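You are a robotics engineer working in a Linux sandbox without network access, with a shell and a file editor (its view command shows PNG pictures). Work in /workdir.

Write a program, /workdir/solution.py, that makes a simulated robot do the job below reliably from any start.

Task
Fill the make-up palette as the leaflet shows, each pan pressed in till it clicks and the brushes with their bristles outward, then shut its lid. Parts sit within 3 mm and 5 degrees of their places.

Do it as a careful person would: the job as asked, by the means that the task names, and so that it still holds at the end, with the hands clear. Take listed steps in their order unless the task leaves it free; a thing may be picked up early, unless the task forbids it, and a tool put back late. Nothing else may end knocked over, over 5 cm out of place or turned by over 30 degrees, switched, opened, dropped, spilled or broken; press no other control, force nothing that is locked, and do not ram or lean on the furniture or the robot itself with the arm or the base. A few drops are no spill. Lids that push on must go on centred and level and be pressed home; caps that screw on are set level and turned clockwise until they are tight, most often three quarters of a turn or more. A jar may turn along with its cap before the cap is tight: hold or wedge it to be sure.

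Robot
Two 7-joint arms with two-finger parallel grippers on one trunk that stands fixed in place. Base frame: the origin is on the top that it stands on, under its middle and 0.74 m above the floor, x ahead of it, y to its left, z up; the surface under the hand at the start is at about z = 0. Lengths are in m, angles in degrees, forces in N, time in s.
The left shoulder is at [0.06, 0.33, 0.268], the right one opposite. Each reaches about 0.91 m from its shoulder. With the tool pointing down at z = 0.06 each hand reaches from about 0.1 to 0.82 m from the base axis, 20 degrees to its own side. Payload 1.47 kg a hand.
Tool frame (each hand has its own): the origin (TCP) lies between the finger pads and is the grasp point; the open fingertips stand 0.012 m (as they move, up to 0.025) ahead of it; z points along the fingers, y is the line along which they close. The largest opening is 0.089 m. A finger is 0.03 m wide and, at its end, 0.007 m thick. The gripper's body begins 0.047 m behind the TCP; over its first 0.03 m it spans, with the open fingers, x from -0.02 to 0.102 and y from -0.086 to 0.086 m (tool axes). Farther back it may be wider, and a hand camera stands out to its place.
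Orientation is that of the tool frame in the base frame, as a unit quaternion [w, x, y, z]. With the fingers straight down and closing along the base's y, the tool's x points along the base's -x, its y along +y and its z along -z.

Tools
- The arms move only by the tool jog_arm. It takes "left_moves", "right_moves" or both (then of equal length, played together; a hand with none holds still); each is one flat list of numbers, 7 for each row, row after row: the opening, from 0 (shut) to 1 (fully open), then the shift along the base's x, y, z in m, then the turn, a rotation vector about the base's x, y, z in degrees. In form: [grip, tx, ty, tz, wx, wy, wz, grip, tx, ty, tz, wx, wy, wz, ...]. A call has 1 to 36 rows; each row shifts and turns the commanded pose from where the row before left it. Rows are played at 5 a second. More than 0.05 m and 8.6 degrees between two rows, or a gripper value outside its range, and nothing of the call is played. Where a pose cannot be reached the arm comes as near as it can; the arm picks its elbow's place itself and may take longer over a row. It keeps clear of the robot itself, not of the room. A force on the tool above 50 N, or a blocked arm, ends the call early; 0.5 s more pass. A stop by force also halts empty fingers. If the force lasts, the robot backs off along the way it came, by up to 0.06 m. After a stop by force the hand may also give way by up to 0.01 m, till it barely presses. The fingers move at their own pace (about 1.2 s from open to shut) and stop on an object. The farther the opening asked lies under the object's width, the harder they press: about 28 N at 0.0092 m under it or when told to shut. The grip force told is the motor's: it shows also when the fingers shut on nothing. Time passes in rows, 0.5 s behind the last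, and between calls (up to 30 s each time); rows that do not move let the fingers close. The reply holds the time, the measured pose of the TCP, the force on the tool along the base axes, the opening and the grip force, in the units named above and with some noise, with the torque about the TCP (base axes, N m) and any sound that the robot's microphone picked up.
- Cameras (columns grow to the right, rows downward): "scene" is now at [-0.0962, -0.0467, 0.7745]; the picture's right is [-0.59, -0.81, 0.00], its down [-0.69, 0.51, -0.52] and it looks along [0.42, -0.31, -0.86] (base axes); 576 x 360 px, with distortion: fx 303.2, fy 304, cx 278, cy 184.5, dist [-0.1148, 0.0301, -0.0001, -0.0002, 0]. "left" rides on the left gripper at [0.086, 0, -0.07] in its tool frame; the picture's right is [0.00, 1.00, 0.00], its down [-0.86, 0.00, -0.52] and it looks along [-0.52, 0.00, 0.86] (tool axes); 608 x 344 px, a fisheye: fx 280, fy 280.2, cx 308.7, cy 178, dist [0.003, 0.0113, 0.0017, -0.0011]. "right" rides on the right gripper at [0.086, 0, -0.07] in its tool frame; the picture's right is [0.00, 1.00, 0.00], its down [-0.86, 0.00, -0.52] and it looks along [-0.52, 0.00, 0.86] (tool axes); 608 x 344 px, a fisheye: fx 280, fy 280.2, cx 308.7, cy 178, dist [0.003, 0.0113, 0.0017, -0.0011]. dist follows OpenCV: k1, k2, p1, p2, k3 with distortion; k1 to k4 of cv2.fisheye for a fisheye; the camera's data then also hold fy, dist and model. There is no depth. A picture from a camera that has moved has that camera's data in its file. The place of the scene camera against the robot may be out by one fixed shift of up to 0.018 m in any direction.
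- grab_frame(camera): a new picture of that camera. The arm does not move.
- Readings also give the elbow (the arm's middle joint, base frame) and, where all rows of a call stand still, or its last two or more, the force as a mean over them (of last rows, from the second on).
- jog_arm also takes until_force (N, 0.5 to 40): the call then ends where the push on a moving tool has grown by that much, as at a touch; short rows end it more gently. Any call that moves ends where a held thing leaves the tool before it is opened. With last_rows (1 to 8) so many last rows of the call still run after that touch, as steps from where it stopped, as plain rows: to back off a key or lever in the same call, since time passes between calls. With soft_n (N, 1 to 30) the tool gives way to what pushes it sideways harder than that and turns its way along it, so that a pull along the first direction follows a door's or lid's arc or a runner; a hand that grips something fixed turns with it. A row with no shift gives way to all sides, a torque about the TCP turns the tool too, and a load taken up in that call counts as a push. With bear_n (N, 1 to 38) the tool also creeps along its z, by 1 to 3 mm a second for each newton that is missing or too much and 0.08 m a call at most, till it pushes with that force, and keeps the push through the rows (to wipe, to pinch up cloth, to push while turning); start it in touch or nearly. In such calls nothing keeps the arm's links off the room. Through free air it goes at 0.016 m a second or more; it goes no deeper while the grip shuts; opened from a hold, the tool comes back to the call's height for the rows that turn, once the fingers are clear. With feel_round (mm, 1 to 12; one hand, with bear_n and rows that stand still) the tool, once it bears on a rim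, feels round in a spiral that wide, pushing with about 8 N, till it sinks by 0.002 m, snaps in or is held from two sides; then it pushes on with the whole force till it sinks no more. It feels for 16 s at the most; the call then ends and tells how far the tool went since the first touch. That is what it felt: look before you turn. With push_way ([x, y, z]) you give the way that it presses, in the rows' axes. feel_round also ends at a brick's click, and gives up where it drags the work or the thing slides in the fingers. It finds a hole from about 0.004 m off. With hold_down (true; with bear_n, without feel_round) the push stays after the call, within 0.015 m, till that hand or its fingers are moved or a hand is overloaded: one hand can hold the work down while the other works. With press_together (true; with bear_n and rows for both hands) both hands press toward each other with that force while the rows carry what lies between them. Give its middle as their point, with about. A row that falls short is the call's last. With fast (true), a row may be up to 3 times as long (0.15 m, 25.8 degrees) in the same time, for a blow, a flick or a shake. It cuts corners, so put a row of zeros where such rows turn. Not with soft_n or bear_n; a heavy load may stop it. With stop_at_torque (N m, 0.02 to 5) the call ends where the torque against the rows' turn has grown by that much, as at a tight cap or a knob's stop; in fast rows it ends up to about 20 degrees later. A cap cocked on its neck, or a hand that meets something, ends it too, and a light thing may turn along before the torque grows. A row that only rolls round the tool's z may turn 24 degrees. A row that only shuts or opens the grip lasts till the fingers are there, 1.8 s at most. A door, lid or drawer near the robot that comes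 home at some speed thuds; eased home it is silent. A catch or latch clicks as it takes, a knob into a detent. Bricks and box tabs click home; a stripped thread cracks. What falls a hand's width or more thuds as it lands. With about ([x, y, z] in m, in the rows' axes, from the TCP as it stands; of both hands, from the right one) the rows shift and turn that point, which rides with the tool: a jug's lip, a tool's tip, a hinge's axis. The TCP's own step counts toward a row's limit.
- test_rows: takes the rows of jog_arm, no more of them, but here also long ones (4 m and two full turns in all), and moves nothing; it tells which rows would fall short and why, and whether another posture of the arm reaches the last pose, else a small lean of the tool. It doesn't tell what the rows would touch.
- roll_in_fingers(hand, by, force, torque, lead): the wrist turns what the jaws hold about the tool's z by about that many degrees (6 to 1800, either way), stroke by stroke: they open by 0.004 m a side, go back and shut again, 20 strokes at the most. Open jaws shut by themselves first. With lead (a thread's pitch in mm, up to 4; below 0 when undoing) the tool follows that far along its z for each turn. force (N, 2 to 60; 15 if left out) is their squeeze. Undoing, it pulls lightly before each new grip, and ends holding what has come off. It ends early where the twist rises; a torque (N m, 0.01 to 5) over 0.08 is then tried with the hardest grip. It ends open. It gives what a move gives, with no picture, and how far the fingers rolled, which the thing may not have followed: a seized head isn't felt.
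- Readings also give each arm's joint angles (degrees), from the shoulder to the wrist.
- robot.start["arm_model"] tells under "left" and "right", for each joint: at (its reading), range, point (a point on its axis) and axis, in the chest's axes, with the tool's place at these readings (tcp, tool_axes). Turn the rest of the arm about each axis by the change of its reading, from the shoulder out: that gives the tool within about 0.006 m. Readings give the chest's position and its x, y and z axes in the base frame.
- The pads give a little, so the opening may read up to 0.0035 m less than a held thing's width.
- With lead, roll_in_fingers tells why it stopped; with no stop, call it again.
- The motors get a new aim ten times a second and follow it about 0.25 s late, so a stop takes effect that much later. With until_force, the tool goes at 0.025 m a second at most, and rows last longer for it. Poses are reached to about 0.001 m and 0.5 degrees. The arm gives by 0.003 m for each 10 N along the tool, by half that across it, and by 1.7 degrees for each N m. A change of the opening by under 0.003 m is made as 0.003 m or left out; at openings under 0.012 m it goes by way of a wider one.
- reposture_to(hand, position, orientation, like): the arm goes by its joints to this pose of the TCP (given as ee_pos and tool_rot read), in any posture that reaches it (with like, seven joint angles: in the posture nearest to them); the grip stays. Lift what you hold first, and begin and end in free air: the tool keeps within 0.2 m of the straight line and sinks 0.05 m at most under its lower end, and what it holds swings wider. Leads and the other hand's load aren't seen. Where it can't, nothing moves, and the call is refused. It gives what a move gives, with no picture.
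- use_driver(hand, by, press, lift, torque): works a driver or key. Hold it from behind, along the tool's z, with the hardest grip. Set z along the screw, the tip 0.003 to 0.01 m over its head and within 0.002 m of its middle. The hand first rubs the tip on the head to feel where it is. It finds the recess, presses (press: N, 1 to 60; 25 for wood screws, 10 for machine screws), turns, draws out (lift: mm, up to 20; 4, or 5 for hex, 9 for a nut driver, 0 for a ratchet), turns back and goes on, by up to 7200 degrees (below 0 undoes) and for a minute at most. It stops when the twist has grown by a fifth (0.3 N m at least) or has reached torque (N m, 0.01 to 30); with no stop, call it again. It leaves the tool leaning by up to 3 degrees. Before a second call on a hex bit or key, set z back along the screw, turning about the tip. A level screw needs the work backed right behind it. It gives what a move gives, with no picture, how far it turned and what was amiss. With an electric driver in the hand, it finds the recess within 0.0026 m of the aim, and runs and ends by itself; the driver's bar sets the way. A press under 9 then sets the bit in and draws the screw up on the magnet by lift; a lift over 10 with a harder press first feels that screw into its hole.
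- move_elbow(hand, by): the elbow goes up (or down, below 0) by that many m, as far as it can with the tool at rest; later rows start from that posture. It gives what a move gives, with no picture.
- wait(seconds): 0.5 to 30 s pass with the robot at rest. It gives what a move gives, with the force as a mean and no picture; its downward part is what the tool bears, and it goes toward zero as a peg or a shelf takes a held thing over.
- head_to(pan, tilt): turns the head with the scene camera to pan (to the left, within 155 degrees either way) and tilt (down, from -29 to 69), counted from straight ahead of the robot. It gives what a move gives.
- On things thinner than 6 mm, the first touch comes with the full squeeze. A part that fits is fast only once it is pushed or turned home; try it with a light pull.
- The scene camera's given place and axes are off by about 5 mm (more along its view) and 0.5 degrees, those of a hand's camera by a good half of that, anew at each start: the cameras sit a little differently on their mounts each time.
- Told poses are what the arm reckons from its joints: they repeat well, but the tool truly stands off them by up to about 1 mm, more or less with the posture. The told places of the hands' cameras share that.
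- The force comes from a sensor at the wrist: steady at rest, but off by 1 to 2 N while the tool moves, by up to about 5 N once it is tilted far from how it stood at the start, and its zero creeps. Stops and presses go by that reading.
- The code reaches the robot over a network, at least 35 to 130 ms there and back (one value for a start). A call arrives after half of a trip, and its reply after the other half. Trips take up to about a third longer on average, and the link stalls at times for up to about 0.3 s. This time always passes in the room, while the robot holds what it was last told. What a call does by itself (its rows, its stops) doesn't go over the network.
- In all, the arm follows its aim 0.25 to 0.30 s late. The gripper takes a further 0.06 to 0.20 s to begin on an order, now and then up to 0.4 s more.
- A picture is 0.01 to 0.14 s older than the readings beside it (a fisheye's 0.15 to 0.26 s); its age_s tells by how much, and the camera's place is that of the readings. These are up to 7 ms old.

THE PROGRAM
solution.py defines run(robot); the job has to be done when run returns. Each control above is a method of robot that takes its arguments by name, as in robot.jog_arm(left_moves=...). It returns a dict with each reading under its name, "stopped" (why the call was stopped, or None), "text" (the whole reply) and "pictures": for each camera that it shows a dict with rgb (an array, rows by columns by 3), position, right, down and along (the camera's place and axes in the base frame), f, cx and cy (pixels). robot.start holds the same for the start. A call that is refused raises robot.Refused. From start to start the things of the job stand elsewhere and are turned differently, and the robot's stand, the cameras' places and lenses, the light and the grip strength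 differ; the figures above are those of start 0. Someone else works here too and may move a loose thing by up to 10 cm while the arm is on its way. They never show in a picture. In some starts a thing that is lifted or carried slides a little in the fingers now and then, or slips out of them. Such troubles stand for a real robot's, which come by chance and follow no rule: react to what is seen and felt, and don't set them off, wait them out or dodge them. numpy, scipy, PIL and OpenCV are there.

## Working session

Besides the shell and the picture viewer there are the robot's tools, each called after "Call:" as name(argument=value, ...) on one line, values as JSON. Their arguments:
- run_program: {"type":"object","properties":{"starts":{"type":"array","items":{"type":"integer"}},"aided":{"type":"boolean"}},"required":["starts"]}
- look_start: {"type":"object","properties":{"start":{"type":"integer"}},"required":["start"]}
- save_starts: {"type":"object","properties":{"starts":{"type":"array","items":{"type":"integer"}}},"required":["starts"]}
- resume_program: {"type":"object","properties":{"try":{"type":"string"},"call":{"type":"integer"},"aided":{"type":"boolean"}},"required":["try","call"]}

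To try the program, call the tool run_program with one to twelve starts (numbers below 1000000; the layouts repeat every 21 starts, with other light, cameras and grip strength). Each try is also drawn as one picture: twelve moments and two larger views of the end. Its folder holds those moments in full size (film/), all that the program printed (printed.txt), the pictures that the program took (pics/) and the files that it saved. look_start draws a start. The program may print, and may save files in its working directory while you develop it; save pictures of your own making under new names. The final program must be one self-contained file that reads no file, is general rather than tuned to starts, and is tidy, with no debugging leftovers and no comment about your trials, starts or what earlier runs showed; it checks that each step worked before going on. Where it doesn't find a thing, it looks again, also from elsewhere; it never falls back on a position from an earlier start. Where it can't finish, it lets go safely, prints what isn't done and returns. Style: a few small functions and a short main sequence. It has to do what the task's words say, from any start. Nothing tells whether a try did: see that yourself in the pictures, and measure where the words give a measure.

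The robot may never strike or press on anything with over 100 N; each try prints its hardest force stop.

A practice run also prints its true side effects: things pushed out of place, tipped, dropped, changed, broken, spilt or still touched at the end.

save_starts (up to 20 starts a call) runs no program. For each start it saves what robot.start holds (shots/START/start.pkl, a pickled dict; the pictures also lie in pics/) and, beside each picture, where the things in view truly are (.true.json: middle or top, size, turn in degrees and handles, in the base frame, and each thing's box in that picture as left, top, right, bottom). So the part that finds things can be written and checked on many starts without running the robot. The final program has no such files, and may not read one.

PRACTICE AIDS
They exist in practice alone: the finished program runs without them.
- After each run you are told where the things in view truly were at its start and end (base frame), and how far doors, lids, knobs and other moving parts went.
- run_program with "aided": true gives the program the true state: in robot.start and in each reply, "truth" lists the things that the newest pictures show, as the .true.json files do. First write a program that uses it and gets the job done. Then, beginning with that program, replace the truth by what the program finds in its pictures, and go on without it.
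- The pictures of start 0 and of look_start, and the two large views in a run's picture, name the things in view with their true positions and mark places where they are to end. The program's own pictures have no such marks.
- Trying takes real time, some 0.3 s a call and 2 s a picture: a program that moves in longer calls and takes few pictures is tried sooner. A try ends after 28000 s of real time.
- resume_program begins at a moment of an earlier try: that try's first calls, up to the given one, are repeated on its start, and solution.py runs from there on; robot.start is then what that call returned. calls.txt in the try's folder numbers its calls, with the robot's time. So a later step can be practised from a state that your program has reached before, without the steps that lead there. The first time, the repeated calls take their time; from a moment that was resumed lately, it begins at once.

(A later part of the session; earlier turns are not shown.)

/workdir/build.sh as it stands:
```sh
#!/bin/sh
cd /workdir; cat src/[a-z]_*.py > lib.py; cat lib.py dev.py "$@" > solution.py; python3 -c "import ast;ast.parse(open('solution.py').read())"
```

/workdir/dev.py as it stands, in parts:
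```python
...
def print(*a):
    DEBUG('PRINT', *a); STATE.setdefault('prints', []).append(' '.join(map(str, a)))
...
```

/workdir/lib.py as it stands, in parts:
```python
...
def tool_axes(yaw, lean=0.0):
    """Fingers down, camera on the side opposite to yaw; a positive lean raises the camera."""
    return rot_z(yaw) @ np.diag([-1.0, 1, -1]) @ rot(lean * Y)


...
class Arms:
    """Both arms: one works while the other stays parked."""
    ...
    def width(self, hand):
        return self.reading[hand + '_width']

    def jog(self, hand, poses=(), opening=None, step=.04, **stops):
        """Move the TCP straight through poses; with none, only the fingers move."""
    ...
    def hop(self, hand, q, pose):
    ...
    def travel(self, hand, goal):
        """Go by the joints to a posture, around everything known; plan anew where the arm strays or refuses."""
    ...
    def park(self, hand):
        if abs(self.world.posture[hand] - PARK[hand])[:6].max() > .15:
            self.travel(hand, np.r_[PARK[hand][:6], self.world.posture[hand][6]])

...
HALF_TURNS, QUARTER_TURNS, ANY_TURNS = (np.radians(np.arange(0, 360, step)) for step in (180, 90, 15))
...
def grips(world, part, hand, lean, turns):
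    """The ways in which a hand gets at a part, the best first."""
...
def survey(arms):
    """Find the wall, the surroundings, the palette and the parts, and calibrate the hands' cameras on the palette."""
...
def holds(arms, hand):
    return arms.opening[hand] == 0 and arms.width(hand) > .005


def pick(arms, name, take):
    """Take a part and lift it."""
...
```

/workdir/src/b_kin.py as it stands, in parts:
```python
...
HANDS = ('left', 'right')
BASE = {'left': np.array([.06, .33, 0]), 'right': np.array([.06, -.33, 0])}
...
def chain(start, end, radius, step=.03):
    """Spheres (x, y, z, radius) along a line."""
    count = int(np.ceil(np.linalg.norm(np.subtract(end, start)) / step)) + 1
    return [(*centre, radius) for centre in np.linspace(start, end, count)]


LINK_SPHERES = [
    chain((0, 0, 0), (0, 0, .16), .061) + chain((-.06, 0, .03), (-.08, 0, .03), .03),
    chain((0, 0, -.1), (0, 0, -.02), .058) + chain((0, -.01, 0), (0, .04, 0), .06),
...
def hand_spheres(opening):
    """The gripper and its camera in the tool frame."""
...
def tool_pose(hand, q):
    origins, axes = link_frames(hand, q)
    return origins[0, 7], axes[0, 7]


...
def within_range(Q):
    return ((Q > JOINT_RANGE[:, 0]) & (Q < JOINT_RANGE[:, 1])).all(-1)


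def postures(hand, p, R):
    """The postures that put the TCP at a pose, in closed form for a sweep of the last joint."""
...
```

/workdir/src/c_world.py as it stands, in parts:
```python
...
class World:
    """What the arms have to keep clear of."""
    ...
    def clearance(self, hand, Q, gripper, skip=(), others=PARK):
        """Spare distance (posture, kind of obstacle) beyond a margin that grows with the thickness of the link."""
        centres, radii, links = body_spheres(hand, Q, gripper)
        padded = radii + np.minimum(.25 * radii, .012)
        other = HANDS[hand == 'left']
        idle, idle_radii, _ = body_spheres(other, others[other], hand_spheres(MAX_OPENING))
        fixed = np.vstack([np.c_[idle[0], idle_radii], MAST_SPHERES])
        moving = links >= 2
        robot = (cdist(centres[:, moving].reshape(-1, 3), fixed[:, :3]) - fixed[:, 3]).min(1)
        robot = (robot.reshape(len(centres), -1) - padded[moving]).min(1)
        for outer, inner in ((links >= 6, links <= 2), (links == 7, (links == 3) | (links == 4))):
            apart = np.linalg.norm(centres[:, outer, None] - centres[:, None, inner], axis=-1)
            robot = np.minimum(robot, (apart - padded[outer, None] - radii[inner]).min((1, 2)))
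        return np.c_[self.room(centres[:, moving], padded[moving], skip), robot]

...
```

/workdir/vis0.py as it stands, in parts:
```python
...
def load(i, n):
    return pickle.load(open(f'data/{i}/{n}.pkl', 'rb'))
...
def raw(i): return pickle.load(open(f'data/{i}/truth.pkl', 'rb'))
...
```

```bash
cd /workdir && python3 - <<'EOF'
from vis0 import *
print({i:round(raw(i)['header card']['centre'][1]-.86,2) for i in range(20) if 'header card' in raw(i)})
EOF
python3 - <<'EOF'
s=open('/workdir/src/b_kin.py').read()
s=s.replace("""    chain((0, 0, 0), (0, 0, .16), .061) + chain((-.06, 0, .03), (-.08, 0, .03), .03),""","""    chain((0, 0, .1), (0, 0, .16), .061) + chain((.018, 0, 0), (.018, 0, .1), .068)
    + chain((-.035, 0, 0), (-.035, 0, .1), .068),""")
open('/workdir/src/b_kin.py','w').write(s)
s=open('/workdir/src/c_world.py').read()
s=s.replace("((links >= 6, links <= 2), (links == 7,","((links >= 5, links <= 2), (links == 7,")
open('/workdir/src/c_world.py','w').write(s)
EOF
cat > x_walk.py <<'EOF'

def _run(robot):
    t0 = time.time(); world = World(); arms = Arms(robot, world); survey(arms)
    seed = int(abs(world.palette.foot[0] * 1e6)); rng = np.random.default_rng(seed); out = []
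    hand = HANDS[seed % 2]; kind = ('none', 'square', 'brush')[seed // 2 % 3]
    def take():
        for name, part in world.parts.items():
            G = part.shape == kind and grips(world, part, hand, 0, HALF_TURNS)
            if G and G[0].cost < 1.5: return pick(arms, name, G[0])
    def gripper(): return np.vstack([hand_spheres(arms.width(hand)), *arms.load[hand]])
    def own(Q): return world.clearance(hand, np.atleast_2d(Q), gripper(), (), world.posture)
    while time.time() - t0 < 640:
        try:
            if kind != 'none' and not holds(arms, hand): arms.load[hand] = (); take()
            if kind == 'none' and arms.width(hand) > .04: arms.jog(hand, opening=.038)
            arms.park(HANDS[hand == 'left'])
            centre = [BASE[hand], BASE[HANDS[hand == 'left']], np.zeros(3)][rng.integers(3)]; a = rng.uniform(-2, 2)
            p = centre + rng.uniform(.07, .25) * np.array([np.cos(a), np.sin(a), 0]) + rng.uniform(.09, .16) * Z
            Q = postures(hand, p, tool_axes(rng.uniform(0, 6.3), np.radians(rng.choice([-30, -15, 0, 0, 15, 30, 45, 60]))))
            Q = Q[(abs(Q[:, [1, 2, 4]]) < 1.5).all(1) & (abs(Q[:, 1]) > .2) & (abs(Q) < 2.8).all(1) & (Q[:, 3] > .15)]
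            if not len(Q): continue
            Q = Q[rng.permutation(len(Q))[:12]]; c = own(Q); good = (c[:, :4].min(1) > .015) & (c[:, 4] > -.025) & (c[:, 4] < -.005)
            if not good.any(): continue
            q = Q[good][0]; walk = [q]
            for _ in range(26):
                g = own(q + np.vstack([np.zeros(7), np.eye(7) * .01]))[:, 4]; grad = (g[1:] - g[0]) / .01
                if g[0] > .055 or np.linalg.norm(grad) < .03: break
                q = q + grad * .004 / (grad @ grad); walk.append(q)
            walk = np.array(walk[::-1])
            if g[0] < .035 or own(walk)[:, :4].min() < .012 or not within_range(walk * 1.02).all(): continue
            arms.travel(hand, walk[0]); log = []
            for q in walk[1:]:
                c0 = arms.reading['clock']; arms.jog(hand) if not log else 0; c0 = arms.reading['clock']
                ok = arms.hop(hand, q, tool_pose(hand, q)); dt = arms.reading['clock'] - c0
                log.append((q, world.posture[hand].copy(), dt, ok))
                if not ok or dt > 1.6 or abs(world.posture[hand] - q).max() > .12: break
            out.append((hand, kind, arms.width(hand), list(arms.load[hand]), world.posture[HANDS[hand == 'left']].copy(), log))
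            pickle.dump(out, open('walks.pkl', 'wb'))
            if abs(world.posture[hand] - q).max() < .3: arms.hop(hand, walk[0], tool_pose(hand, walk[0]))
        except Failed as e: print(e)
    builtins.print(hand, kind, len(out))
EOF
./build.sh x_walk.py
```

```text
{0: -0.69, 1: -0.48, 2: -0.48, 3: -0.53, 4: -0.79, 5: -0.79, 6: -0.69, 7: -0.48, 9: -0.58, 11: -0.58, 13: -0.58, 14: -0.53, 15: -0.48, 16: -0.79, 17: -0.79, 18: -0.58}
```

```bash
cd /workdir; ls; wc -l src/*.py dev.py x_walk.py
```

```text
boundary.pkl
build.sh
carve.py
carved.pkl
carveshow.py
data
dev.py
dev_run.py
dev_util.py
dump.py
f1.txt
f2.txt
fake.py
feas.py
feas2.py
feas3.py
kin.py
kin0.py
lay.py
lg.sh
lib.py
mont.py
ov.py
pics
probe_samples.pkl
runs
shots
solution.py
src
start0
t1.py
t10.py
t11.py
t12.py
t13.py
t14.py
t2.py
t20.py
t21.py
t22.py
t23.py
t3.py
t4.py
t5.py
t6.py
t7.py
t8.py
t9.py
truth.py
util.py
vis0.py
x_hop.py
x_probe.py
x_res.py
x_walk.py
   47 src/a_head.py
  134 src/b_kin.py
  199 src/c_world.py
  107 src/d_arm.py
   79 src/e_view.py
  101 src/f_find.py
  114 src/f_parts.py
  146 src/g_plan.py
  382 src/h_job.py
   96 dev.py
   41 x_walk.py
 1446 total
```

```bash
cd /workdir; cat x_walk.py; cat dev.py; cat build.sh
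```

```text
def _run(robot):
    t0 = time.time(); world = World(); arms = Arms(robot, world); survey(arms)
    seed = int(abs(world.palette.foot[0] * 1e6)); rng = np.random.default_rng(seed); out = []
    hand = HANDS[seed % 2]; kind = ('none', 'square', 'brush')[seed // 2 % 3]
    def take():
        for name, part in world.parts.items():
            G = part.shape == kind and grips(world, part, hand, 0, HALF_TURNS)
            if G and G[0].cost < 1.5: return pick(arms, name, G[0])
    def gripper(): return np.vstack([hand_spheres(arms.width(hand)), *arms.load[hand]])
    def own(Q): return world.clearance(hand, np.atleast_2d(Q), gripper(), (), world.posture)
    while time.time() - t0 < 640:
        try:
            if kind != 'none' and not holds(arms, hand): arms.load[hand] = (); take()
            if kind == 'none' and arms.width(hand) > .04: arms.jog(hand, opening=.038)
            arms.park(HANDS[hand == 'left'])
            centre = [BASE[hand], BASE[HANDS[hand == 'left']], np.zeros(3)][rng.integers(3)]; a = rng.uniform(-2, 2)
            p = centre + rng.uniform(.07, .25) * np.array([np.cos(a), np.sin(a), 0]) + rng.uniform(.09, .16) * Z
            Q = postures(hand, p, tool_axes(rng.uniform(0, 6.3), np.radians(rng.choice([-30, -15, 0, 0, 15, 30, 45, 60]))))
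            Q = Q[(abs(Q[:, [1, 2, 4]]) < 1.5).all(1) & (abs(Q[:, 1]) > .2) & (abs(Q) < 2.8).all(1) & (Q[:, 3] > .15)]
            if not len(Q): continue
            Q = Q[rng.permutation(len(Q))[:12]]; c = own(Q); good = (c[:, :4].min(1) > .015) & (c[:, 4] > -.025) & (c[:, 4] < -.005)
            if not good.any(): continue
            q = Q[good][0]; walk = [q]
            for _ in range(26):
                g = own(q + np.vstack([np.zeros(7), np.eye(7) * .01]))[:, 4]; grad = (g[1:] - g[0]) / .01
                if g[0] > .055 or np.linalg.norm(grad) < .03: break
                q = q + grad * .004 / (grad @ grad); walk.append(q)
            walk = np.array(walk[::-1])
            if g[0] < .035 or own(walk)[:, :4].min() < .012 or not within_range(walk * 1.02).all(): continue
            arms.travel(hand, walk[0]); log = []
            for q in walk[1:]:
                c0 = arms.reading['clock']; arms.jog(hand) if not log else 0; c0 = arms.reading['clock']
                ok = arms.hop(hand, q, tool_pose(hand, q)); dt = arms.reading['clock'] - c0
                log.append((q, world.posture[hand].copy(), dt, ok))
                if not ok or dt > 1.6 or abs(world.posture[hand] - q).max() > .12: break
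            out.append((hand, kind, arms.width(hand), list(arms.load[hand]), world.posture[HANDS[hand == 'left']].copy(), log))
            pickle.dump(out, open('walks.pkl', 'wb'))
            if abs(world.posture[hand] - q).max() < .3: arms.hop(hand, walk[0], tool_pose(hand, walk[0]))
        except Failed as e: print(e)
    builtins.print(hand, kind, len(out))


# ---- development wrapper: logs only
import pickle, time, traceback, builtins
STATE = {'arms': None, 'n': 0, 'truth': {}}
def DEBUG(*a):
    arms = STATE['arms']
    with open('log.txt', 'a') as f: builtins.print('%6.1f' % (arms.reading['clock'] if arms else 0), *a, file=f)
def print(*a):
    DEBUG('PRINT', *a); STATE.setdefault('prints', []).append(' '.join(map(str, a)))
def _extra(r):
    return {k: v for k, v in r.items() if not k.startswith(('left_', 'right_', 'chest', 'head', 'text', 'truth', 'pictures', 'clock', 'right joints', 'left joints', 'arm_model')) and v is not None and 'so far' not in k}
def _deg(q): return np.round(np.degrees(q)).astype(int).tolist()
def _things(T):
    out = {}
    for t in T or []:
        n = t['name']
        if 'size' not in t: continue
        yaw = np.radians(t.get('yaw', 0)); foot = np.array([*t['centre'][:2], t['foot_top_z'][0]]); k = n.split()[0]
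        if n == 'make-up palette': out['palette'] = Thing('palette', 'palette', foot, yaw)
        elif n.endswith('eye brush'): out[k + ' brush'] = Thing(k + ' brush', 'brush', foot, yaw)
        elif k in LEAFLET and n.endswith(' pan'): out[k] = Thing(k, LEAFLET[k][0], foot, yaw)
    return out
def ERR(thing):
    t = STATE['truth'].get(thing.name)
    if t is None: return 'no truth'
    period = {'square': np.pi / 2, 'round': 1e-6}.get(thing.shape, 2 * np.pi)
    return 'err %s %.1f' % (np.round((thing.foot - t.foot) * 1e3, 1), np.degrees(wrap(thing.yaw - t.yaw, period)))
_init = Arms.__init__
def _new_init(self, robot, world):
    _init(self, _Robot(robot), world); STATE['arms'] = self
class _Robot:
    def __init__(self, robot): self.r = robot
    def __getattr__(self, name):
        f = getattr(self.r, name)
        if name in ('Refused', 'start'): return f
        def g(**k):
            try: return f(**k)
            except self.r.Refused as e:
                STATE['refusal'] = str(e); DEBUG('REFUSED', name, str(e)[:300]); raise
        return g
Arms.__init__ = _new_init
def _look(self, camera):
    r = self.robot.grab_frame(camera=camera); p = r['pictures'][camera]; STATE['n'] += 1
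    STATE['truth'] = _things(r.get('truth')); STATE.setdefault('all', {}).update(STATE['truth'])
    who = traceback.extract_stack(limit=2)[0].name
    w = self.world
    pickle.dump((p, {k: v for k, v in self.reading.items() if k not in ('pictures', 'truth', 'arm_model')}, r.get('truth'),
                 dict(mount=self.mount[camera], wall=w.wall, lid=w.lid, fitted=list(w.fitted), palette=w.palette and (w.palette.foot, w.palette.yaw),
                      parts={n: (t.foot, t.yaw) for n, t in w.parts.items()})), open('p%03d_%s_%s.pkl' % (STATE['n'], who, camera), 'wb'))
    DEBUG('look', STATE['n'], who, camera)
    return View(p, self.mount[camera])
Arms.look = _look
_hop = Arms.hop
def _new_hop(self, hand, q, pose):
    t0 = self.reading['clock']; res = 'exc'
    try:
        res = _hop(self, hand, q, pose); return res
    except Failed as e:
        res = str(e); raise
    finally:
        q1 = self.world.posture[hand]
        if abs(q1 - q).max() > .2: DEBUG('  strayed to', _deg(q1), STATE.pop('refusal', ''))
        DEBUG('  hop', hand, _deg(q), np.round(pose[0], 3), 'dev', int(abs(np.degrees(q1 - q)).max()), 'T %.1f' % (self.reading['clock'] - t0), res, 'w', self.width(hand), _extra(self.reading) or '')
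Arms.hop = _new_hop
_jog = Arms.jog
def _new_jog(self, hand, poses=(), opening=None, *a, **k):
    r = _jog(self, hand, poses, opening, *a, **k)
    DEBUG('  jog', hand, len(poses), opening and round(opening, 4), k, 'p', r[hand + '_ee_pos'], 'off', np.round((self.pose(hand)[0] - poses[-1][0]) * 1e3, 1) if len(poses) else '', 'F', r[hand + '_force'], 'w', r[hand + '_width'], _extra(r) or '')
    return r
Arms.jog = _new_jog
def _traced(name, after=None):
    f = globals().get(name)
    if f is None: return
    def g(*a, **k):
        r = f(*a, **k)
        if after: after(r, *a, **k)
        return r
    globals()[name] = g
def _after_survey(r, arms):
    w = arms.world; STATE['truth'] = STATE.get('all', {})
    DEBUG('survey wall', round(w.wall, 3), 'palette', ERR(w.palette), 'parts', len(w.parts), {n: ERR(p) for n, p in w.parts.items()}, 'mount', {h: np.round(m, 4).tolist() for h, m in arms.mount.items()})
    pickle.dump((w.heights, w.wall), open('heights.pkl', 'wb'))
_traced('survey', _after_survey)
_traced('sight', lambda r, *a, **k: DEBUG('sight', r.name, np.round(r.foot, 4), ERR(r)))
_traced('check_palette', lambda r, *a, **k: DEBUG('palette', np.round(r.foot, 4), round(np.degrees(r.yaw), 2), ERR(r)))
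_traced('in_hand', lambda r, *a, **k: r and DEBUG('in_hand', ERR(r)))
_run = run
def run(robot):
    t0 = time.time()
    try:
        _run(robot)
    except Exception:
        DEBUG(traceback.format_exc()); builtins.print(traceback.format_exc()[-700:])
    P = STATE.get('prints', ['']); builtins.print(len(P) - 1, 'mishaps;', P[-1][:200])
    builtins.print('real', round(time.time() - t0), 'clock', STATE['arms'].reading['clock'], 'pics', STATE['n'])
#!/bin/sh
cd /workdir; cat src/[a-z]_*.py > lib.py; cat lib.py dev.py "$@" > solution.py; python3 -c "import ast;ast.parse(open('solution.py').read())"
```

```bash
cd /workdir; cat src/a_head.py src/b_kin.py src/c_world.py
```

```text
"""Fill the make-up palette as its leaflet shows and shut the lid."""
import copy
import itertools
from dataclasses import dataclass, replace

import cv2
import numpy as np
from scipy import ndimage
from scipy.optimize import least_squares, linear_sum_assignment
from scipy.sparse.csgraph import dijkstra
from scipy.spatial.distance import cdist
from scipy.spatial.transform import Rotation

X, Y, Z = np.eye(3)


class Failed(Exception):
    """A step did not work."""


def unit(v):
    return v / np.maximum(np.linalg.norm(v, axis=-1, keepdims=True), 1e-12)


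def wrap(angle, period=2 * np.pi):
    return (angle + period / 2) % period - period / 2


def rot_z(angle):
    R = np.zeros(np.shape(angle) + (3, 3))
    R[..., 0, 0] = R[..., 1, 1] = np.cos(angle)
    R[..., 1, 0], R[..., 0, 1], R[..., 2, 2] = np.sin(angle), -np.sin(angle), 1
    return R


def rot(vector):
    return Rotation.from_rotvec(vector).as_matrix()


def grid(corner, step, shape):
    return corner + step * np.moveaxis(np.indices(shape), 0, -1)


def tool_axes(yaw, lean=0.0):
    """Fingers down, camera on the side opposite to yaw; a positive lean raises the camera."""
    return rot_z(yaw) @ np.diag([-1.0, 1, -1]) @ rot(lean * Y)


# ---------------------------------------------------------------- the robot's build

HANDS = ('left', 'right')
BASE = {'left': np.array([.06, .33, 0]), 'right': np.array([.06, -.33, 0])}
JOINT_ORIGIN = np.array([(0, 0, .268), (0, 0, 0), (0, -.293, 0), (.0525, 0, 0),
                         (.0775, -.3425, 0), (0, 0, 0), (.076, .097, 0)])
JOINT_TWIST = [rot(np.radians(a) * X) for a in (0, -90, 90, 90, 90, 90, -90)]
JOINT_SIGN = {'left': np.array([-1, 1, -1, -1, -1, 1, -1]), 'right': np.array([1, 1, 1, -1, 1, 1, 1])}
JOINT_ZERO = np.array([0, 0, 0, 180, 0, 0, 0])
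JOINT_RANGE = np.radians([(-171, 171), (-112, 114), (-171, 171), (4, 155), (-171, 171), (-90, 172), (-171, 171)])
JOINT_WEIGHT = np.array([1, 1, .8, .8, .5, .5, .2])
FLANGE = .1498
MAX_OPENING = .089
PAD_HALF = .016


def chain(start, end, radius, step=.03):
    """Spheres (x, y, z, radius) along a line."""
    count = int(np.ceil(np.linalg.norm(np.subtract(end, start)) / step)) + 1
    return [(*centre, radius) for centre in np.linspace(start, end, count)]


LINK_SPHERES = [
    chain((0, 0, .1), (0, 0, .16), .061) + chain((.018, 0, 0), (.018, 0, .1), .068)
    + chain((-.035, 0, 0), (-.035, 0, .1), .068),
    chain((0, 0, -.1), (0, 0, -.02), .058) + chain((0, -.01, 0), (0, .04, 0), .06),
    chain((0, 0, .04), (0, 0, .075), .056) + chain((0, -.03, .072), (0, -.1, .065), .05)
    + chain((0, -.12, .04), (0, -.17, 0), .052),
    chain((0, 0, -.11), (.03, 0, -.04), .052) + chain((.0525, 0, 0), (.0525, -.03, 0), .054),
    chain((0, 0, .03), (0, 0, .065), .054) + chain((.02, -.015, .065), (.0775, -.06, .06), .048)
    + chain((.0775, -.08, .045), (.0775, -.15, 0), .048),
    chain((0, 0, -.18), (0, 0, -.12), .045) + chain((0, .02, -.1), (0, .06, -.05), .04)
    + chain((0, .06, -.025), (0, .06, 0), .04),
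    chain((0, 0, -.02), (0, 0, .02), .044) + chain((.03, 0, 0), (.076, 0, 0), .044)
    + chain((.076, .03, 0), (.076, .08, 0), .044)]
LINK_OF = np.concatenate([[link] * len(spheres) for link, spheres in enumerate(LINK_SPHERES)])
ARM_SPHERES = np.concatenate(LINK_SPHERES)
MAST_SPHERES = np.array(
    chain((0, 0, .01), (0, 0, .035), .052) + chain((0, 0, .06), (0, 0, .11), .036)
    + chain((-.1, 0, .13), (.035, 0, .13), .034, .02) + chain((-.07, 0, .16), (-.13, 0, .7), .04)
    + chain((-.11, -.03, .76), (-.11, .03, .76), .07))


def fingertip(opening):
    """How far the fingertips stand ahead of the TCP."""
    return np.sqrt(.055 ** 2 - (opening / 2 - .009) ** 2) - .0297


def hand_spheres(opening):
    """The gripper and its camera in the tool frame."""
    tip, gap = fingertip(opening), opening / 2
    spheres = [(0, 0, -.15, .042), (-.042, 0, -.1, .024), (.093, 0, -.083, .024),
               (.065, 0, -.105, .018), (.045, 0, -.12, .018)]
    for side in (-1, 1):
        spheres += [(0, side * .02, -.072, .028), (0, side * .012, -.11, .036), (0, side * .035, -.092, .022),
                    (0, side * (gap + .026), tip - .083, .017), (0, side * (gap + .025), tip - .061, .014)]
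        for out, back, radius in ((.0035, .0035, .0035), (.0035, .009, .0035), (.0055, .017, .0055),
                                  (.0055, .027, .0055), (.009, .037, .009), (.013, .047, .012)):
            y, x = side * (gap + out), PAD_HALF - radius
            spheres += chain((-x, y, tip - back), (x, y, tip - back), radius, 2 * radius)
    return np.array(spheres)


def link_frames(hand, Q):
    """Origins and axes of the base and the seven links for each posture; the last origin is the TCP."""
    Q = np.atleast_2d(Q)
    origins, axes = [np.tile(BASE[hand], (len(Q), 1))], [np.tile(np.eye(3), (len(Q), 1, 1))]
    for joint in range(7):
        origins.append(origins[-1] + axes[-1] @ JOINT_ORIGIN[joint])
        axes.append(axes[-1] @ JOINT_TWIST[joint] @ rot_z(Q[:, joint]))
    origins[7] = origins[7] + FLANGE * axes[7][:, :, 2]
    return np.stack(origins, 1), np.stack(axes, 1)


def tool_pose(hand, q):
    origins, axes = link_frames(hand, q)
    return origins[0, 7], axes[0, 7]


def body_spheres(hand, Q, gripper):
    """Centres (posture, sphere, xyz), radii and link numbers of the whole arm."""
    origins, axes = link_frames(hand, Q)
    spheres, links = np.vstack([ARM_SPHERES, gripper]), np.r_[LINK_OF, [7] * len(gripper)]
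    centres = [origins[:, [link]] + spheres[links == link, :3] @ axes[:, link].swapaxes(1, 2) for link in range(8)]
    return np.concatenate(centres, 1), spheres[:, 3], links


def within_range(Q):
    return ((Q > JOINT_RANGE[:, 0]) & (Q < JOINT_RANGE[:, 1])).all(-1)


def postures(hand, p, R):
    """The postures that put the TCP at a pose, in closed form for a sweep of the last joint."""
    q7 = np.radians(np.arange(-168, 169, 3.0))
    R6 = R @ rot_z(-q7) @ JOINT_TWIST[6].T
    wrist = p - FLANGE * R[:, 2] - R6 @ JOINT_ORIGIN[6] - BASE[hand] - JOINT_ORIGIN[0]
    upper, fore = np.array([.0525, 0, .293]), JOINT_ORIGIN[4]
    a, b = np.linalg.norm(upper), np.linalg.norm(fore)
    bend = ((wrist ** 2).sum(1) - a * a - b * b) / (2 * a * b)
    q4 = np.pi - np.arccos(np.clip(bend, -1, 1)) - np.arcsin(upper[0] / a) - np.arcsin(fore[0] / b)
    R34 = JOINT_TWIST[3] @ rot_z(q4)
    line, line3, forearm3 = unit(wrist), unit(upper + R34 @ fore), R34 @ -Y
    normal3, axis6 = np.cross(line3, Y), R6[:, :, 2]
    along = (axis6 * line).sum(1)
    across = axis6 - along[:, None] * line
    swing = -(forearm3 * line3).sum(1) * along / ((forearm3 * normal3).sum(1) * np.linalg.norm(across, axis=1) + 1e-12)
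    solved, swing, found = (abs(bend) < 1) & (abs(swing) < 1), np.clip(swing, -1, 1)[:, None], []
    for side, flip in itertools.product((1, -1), (0, 1)):
        normal = swing * unit(across) + side * np.sqrt(1 - swing ** 2) * np.cross(line, unit(across))
        R3 = (np.stack([line, normal, np.cross(line, normal)], 2)
              @ np.stack([line3, normal3, np.cross(line3, normal3)], 1))
        M = (R3 @ R34 @ JOINT_TWIST[4]).swapaxes(1, 2) @ R6
        Q = np.stack([wrap(np.arctan2(R3[:, 1, 2], R3[:, 0, 2]) + flip * np.pi),
                      np.arccos(np.clip(R3[:, 2, 2], -1, 1)) * (1 - 2 * flip),
                      wrap(np.arctan2(R3[:, 2, 1], -R3[:, 2, 0]) + flip * np.pi), q4,
                      np.arctan2(M[:, 0, 2], -M[:, 1, 2]), np.arctan2(M[:, 2, 0], M[:, 2, 1]), q7], 1)
        found.append(Q[solved & within_range(Q)])
    return np.concatenate(found)


def follow(hand, Q, poses):
    """Postures (pose, posture, joint) as the TCP is jogged through poses with the least joint motion."""
    track = []
    for point, R in poses:
        for _ in range(2):
            origins, axes = link_frames(hand, Q)
            joints = axes[:, 1:, :, 2]
            jacobian = np.concatenate([np.cross(joints, origins[:, 7:] - origins[:, 1:]), joints], 2).swapaxes(1, 2)
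            turn = Rotation.from_matrix(R @ axes[:, 7].swapaxes(1, 2)).as_rotvec()
            Q = Q + (np.linalg.pinv(jacobian) @ np.c_[point - origins[:, 7], turn][..., None])[..., 0]
        track.append(Q)
    return np.array(track)


# ---------------------------------------------------------------- the work

PALETTE_SIZE = np.array([.244, .136, .013])
HINGE = np.array([0, .07, .013])
LID_LENGTH, LID_DEPTH, LID_OPEN = .138, .012, np.radians(140)
SEAT = .008
SIZES = {'square': np.array([.03, .03, .012]), 'round': np.array([.042, .042, .012]),
         'brush': np.array([.1, .01, .01])}
BACK_ROW = ('champagne', 'gilt', 'copper', 'cocoa', 'plum', 'petal')
FRONT_ROW = ('frost', 'slate', 'moss', 'lagoon', 'navy', 'poppy')
COLUMNS = (-.0987, -.0631, -.0275, .0081, .0436, .0914)
# The leaflet, in its order: each part's shape, place and turn in the palette's frame (y toward the hinge).
LEAFLET = {name: ('round' if name == row[-1] else 'square', (x, y), 0.0)
           for row, y in ((BACK_ROW, .04), (FRONT_ROW, -.04)) for name, x in zip(row, COLUMNS)}
LEAFLET.update({'pink brush': ('brush', (-.057, 0), np.pi), 'white brush': ('brush', (.057, 0), 0.0)})


@dataclass
class Thing:
    """Something that lies flat: the middle of its underside and its turn (a brush: toward its bristles)."""
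    name: str
    shape: str
    foot: np.ndarray
    yaw: float

    @property
    def size(self):
        return SIZES.get(self.shape, PALETTE_SIZE)

    def at(self, offset):
        return self.foot + np.asarray(offset) @ rot_z(self.yaw).T

    def box(self):
        return self.at(self.size[2] / 2 * Z), rot_z(self.yaw), self.size / 2


def place_of(name, palette):
    shape, (x, y), yaw = LEAFLET[name]
    return Thing(name, shape, palette.at((x, y, SEAT)), palette.yaw + yaw)


def lid_frame(palette, angle):
    """The hinge's middle and the lid's axes: along the hinge, from the free edge to it, and outward."""
    return palette.at(HINGE), rot_z(palette.yaw) @ rot(-angle * X)


def box_distance(points, box):
    centre, axes, half = box
    over = abs((points - centre) @ axes) - half
    return np.linalg.norm(np.maximum(over, 0), axis=-1) + np.minimum(over.max(-1), 0)


PARK = {'left': np.radians([60, -20, 0, 75, 0, 95, 0]), 'right': np.radians([0, -20, 0, 140, 0, 90, 0])}
GRID_CORNER, GRID_STEP, GRID_SHAPE = np.array([-.2, -1.0, 0]), .01, (105, 180, 45)


class World:
    """What the arms have to keep clear of."""

    def __init__(self):
        self.wall = -np.inf
        self.field = None
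        self.palette = None
        self.lid = LID_OPEN
        self.parts = {}
        self.fitted = []
        self.last_seen = np.array([.25, -.2, 0])
        self.posture = {}
        self.shunned = []
        self.random = np.random.default_rng(0)

    def lose(self, name):
        self.last_seen = self.parts.pop(name).foot

    def set_heights(self, heights):
        """Take a height map for the surroundings, without the things and the robot, which are known better."""
        cells = grid(GRID_CORNER, GRID_STEP, GRID_SHAPE)
        floor = cells[:, :, 0]
        known = (floor[..., 0] < -.06) | (floor[..., 1] < self.wall + .025)
        for foot in (*BASE.values(), np.zeros(3)):
            known |= np.linalg.norm(floor - foot, axis=-1) < .115
        for box in self.boxes(['lid']):
            distance = box_distance(floor, box)
            known |= (distance < .005) | (distance < .03) & (heights < .07)
        self.field = (ndimage.distance_transform_edt(cells[..., 2] >= (heights * ~known)[..., None]) - .5) * GRID_STEP
        self.heights = heights * ~known

    def boxes(self, skip):
        boxes = {name: part.box() for name, part in self.parts.items()}
        if self.palette:
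            hinge, axes = lid_frame(self.palette, self.lid)
            half = np.array([PALETTE_SIZE[0], LID_LENGTH, LID_DEPTH]) / 2
            boxes.update(palette=self.palette.box(), lid=(hinge + axes @ (half * (0, -1, 1)), axes, half))
        return [box for name, box in boxes.items() if name not in skip]

    def around(self, points):
        """The distance from the surroundings, which are all lower than 0.3 m."""
        cells = np.moveaxis((points - GRID_CORNER) / GRID_STEP, -1, 0)
        return np.maximum(ndimage.map_coordinates(self.field, cells, order=1, mode='nearest'), points[..., 2] - .3)

    def room(self, centres, radii, skip):
        """Clearance of spheres from the wall, the table, the surroundings and the work."""
        work = np.full(centres.shape[:-1], .05) + radii
        low = centres[..., 2] - radii < .2
        for box in self.boxes(skip):
            work[low] = np.minimum(work[low], box_distance(centres[low], box))
        gaps = (centres[..., 1] - self.wall - .008, centres[..., 2], self.around(centres), work)
        return np.stack([(gap - radii).min(-1) for gap in gaps], -1)

    def clearance(self, hand, Q, gripper, skip=(), others=PARK):
        """Spare distance (posture, kind of obstacle) beyond a margin that grows with the thickness of the link."""
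        centres, radii, links = body_spheres(hand, Q, gripper)
        padded = radii + np.minimum(.25 * radii, .012)
        other = HANDS[hand == 'left']
        idle, idle_radii, _ = body_spheres(other, others[other], hand_spheres(MAX_OPENING))
        fixed = np.vstack([np.c_[idle[0], idle_radii], MAST_SPHERES])
        moving = links >= 2
        robot = (cdist(centres[:, moving].reshape(-1, 3), fixed[:, :3]) - fixed[:, 3]).min(1)
        robot = (robot.reshape(len(centres), -1) - padded[moving]).min(1)
        for outer, inner in ((links >= 5, links <= 2), (links == 7, (links == 3) | (links == 4))):
            apart = np.linalg.norm(centres[:, outer, None] - centres[:, None, inner], axis=-1)
            robot = np.minimum(robot, (apart - padded[outer, None] - radii[inner]).min((1, 2)))
        return np.c_[self.room(centres[:, moving], padded[moving], skip), robot]

    def hand_fits(self, poses, gripper, skip):
        centres = np.array([p + gripper[:, :3] @ R.T for p, R in poses])
        return self.room(centres, gripper[:, 3] * 1.25, skip).min() >= 0

    def reach(self, hand, poses, gripper, skip=()):
        """The cost and first posture of the best way to jog the TCP through poses, or None."""
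        if not self.hand_fits(poses, gripper, skip):
            return None
        Q = postures(hand, *poses[-1])
        if not len(Q):
            return None
        cost = (.15 * abs(Q - self.posture[hand]) @ JOINT_WEIGHT + .3 * abs(Q[:, 2]) + .3 * abs(Q[:, 4])
                + 4 * np.maximum(.3 - Q[:, 3], 0) + 2 * np.maximum(abs(Q) - 2.7, 0).sum(1)
                + 2 * np.maximum(abs(Q[:, [1, 2, 4]]) - 1.5, 0).sum(1) + .3 * (abs(Q[:, 1]) < .07))
        cost += sum(3 * (abs(Q - q).max(1) < .5) for q in self.shunned)
        order = np.argsort(cost)
        for batch in np.array_split(order, len(order) // 24 + 1):
            batch = batch[self.clearance(hand, Q[batch], gripper, skip).min(1) >= 0]
            if not len(batch):
                continue
            track = follow(hand, Q[batch], poses[::-1])
            spare = self.clearance(hand, track.reshape(-1, 7), gripper, skip).reshape(len(poses), -1, 5).min(0)
            smooth = abs(np.diff(track, axis=0, prepend=track[:1])).max((0, 2)) < .25
            fine = (spare.min(1) >= 0) & within_range(track).all(0) & smooth
            if fine.any():
                total = cost[batch] + 25 * np.maximum(.03 - spare[:, [0, 2, 4]], 0).sum(1)
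                best = np.argmin(np.where(fine, total, np.inf))
                return total[best], track[-1, best]
        return None

    def route(self, hand, goal, gripper):
        """Postures between which the joints can go straight to the goal, from a lazily checked road map, or None."""
        start, random = self.posture[hand], self.random
        needed = np.minimum(self.clearance(hand, np.array([start, goal]), gripper, (), self.posture).min(0) - .003, .012)

        def free(Q):
            return (self.clearance(hand, Q, gripper, (), self.posture) >= needed).all(1) & within_range(Q * .98)

        nodes = [start, goal]
        for q in (start, goal):
            p, R = tool_pose(hand, q)
            nodes += list(follow(hand, q[None], [(p + up * Z, R) for up in np.arange(.03, .25, .03)])[1::2, 0])
        nodes, checked = np.array(nodes), {}
        for spread in (0, .15, .3, .5, .7, 1, 1):
            if spread:
                extra = start + random.random((120, 1)) * (goal - start) + random.normal(0, spread, (120, 7))
                nodes = np.vstack([nodes, extra[free(extra)][:40]])
            length = cdist(nodes * JOINT_WEIGHT, nodes * JOINT_WEIGHT) + .15
            for (i, j), is_free in checked.items():
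                length[i, j] = length[j, i] = length[i, j] * is_free
            for _ in range(120):
                previous = dijkstra(length, indices=1, return_predecessors=True)[1]
                path = [0]
                while path[-1] > 1 or len(path) == 1:
                    path.append(previous[path[-1]])
                if path[-1] < 0:
                    break
                for i, j in zip(path, path[1:]):
                    if (i, j) not in checked:
                        checked[i, j] = all(free(Q).all() for Q in between(nodes[i], nodes[j]))
                    if not checked[i, j]:
                        length[i, j] = length[j, i] = 0
                        break
                else:
                    return nodes[path]
        return None


def between(a, b):
    """Postures on the straight way from a to b: a coarse batch, then the rest."""
    count = int(abs(b - a) @ (.6, .6, .4, .5, .25, .25, .1) / .02) + 8
    Q = np.linspace(a, b, count)
    return Q[3::6], Q
```

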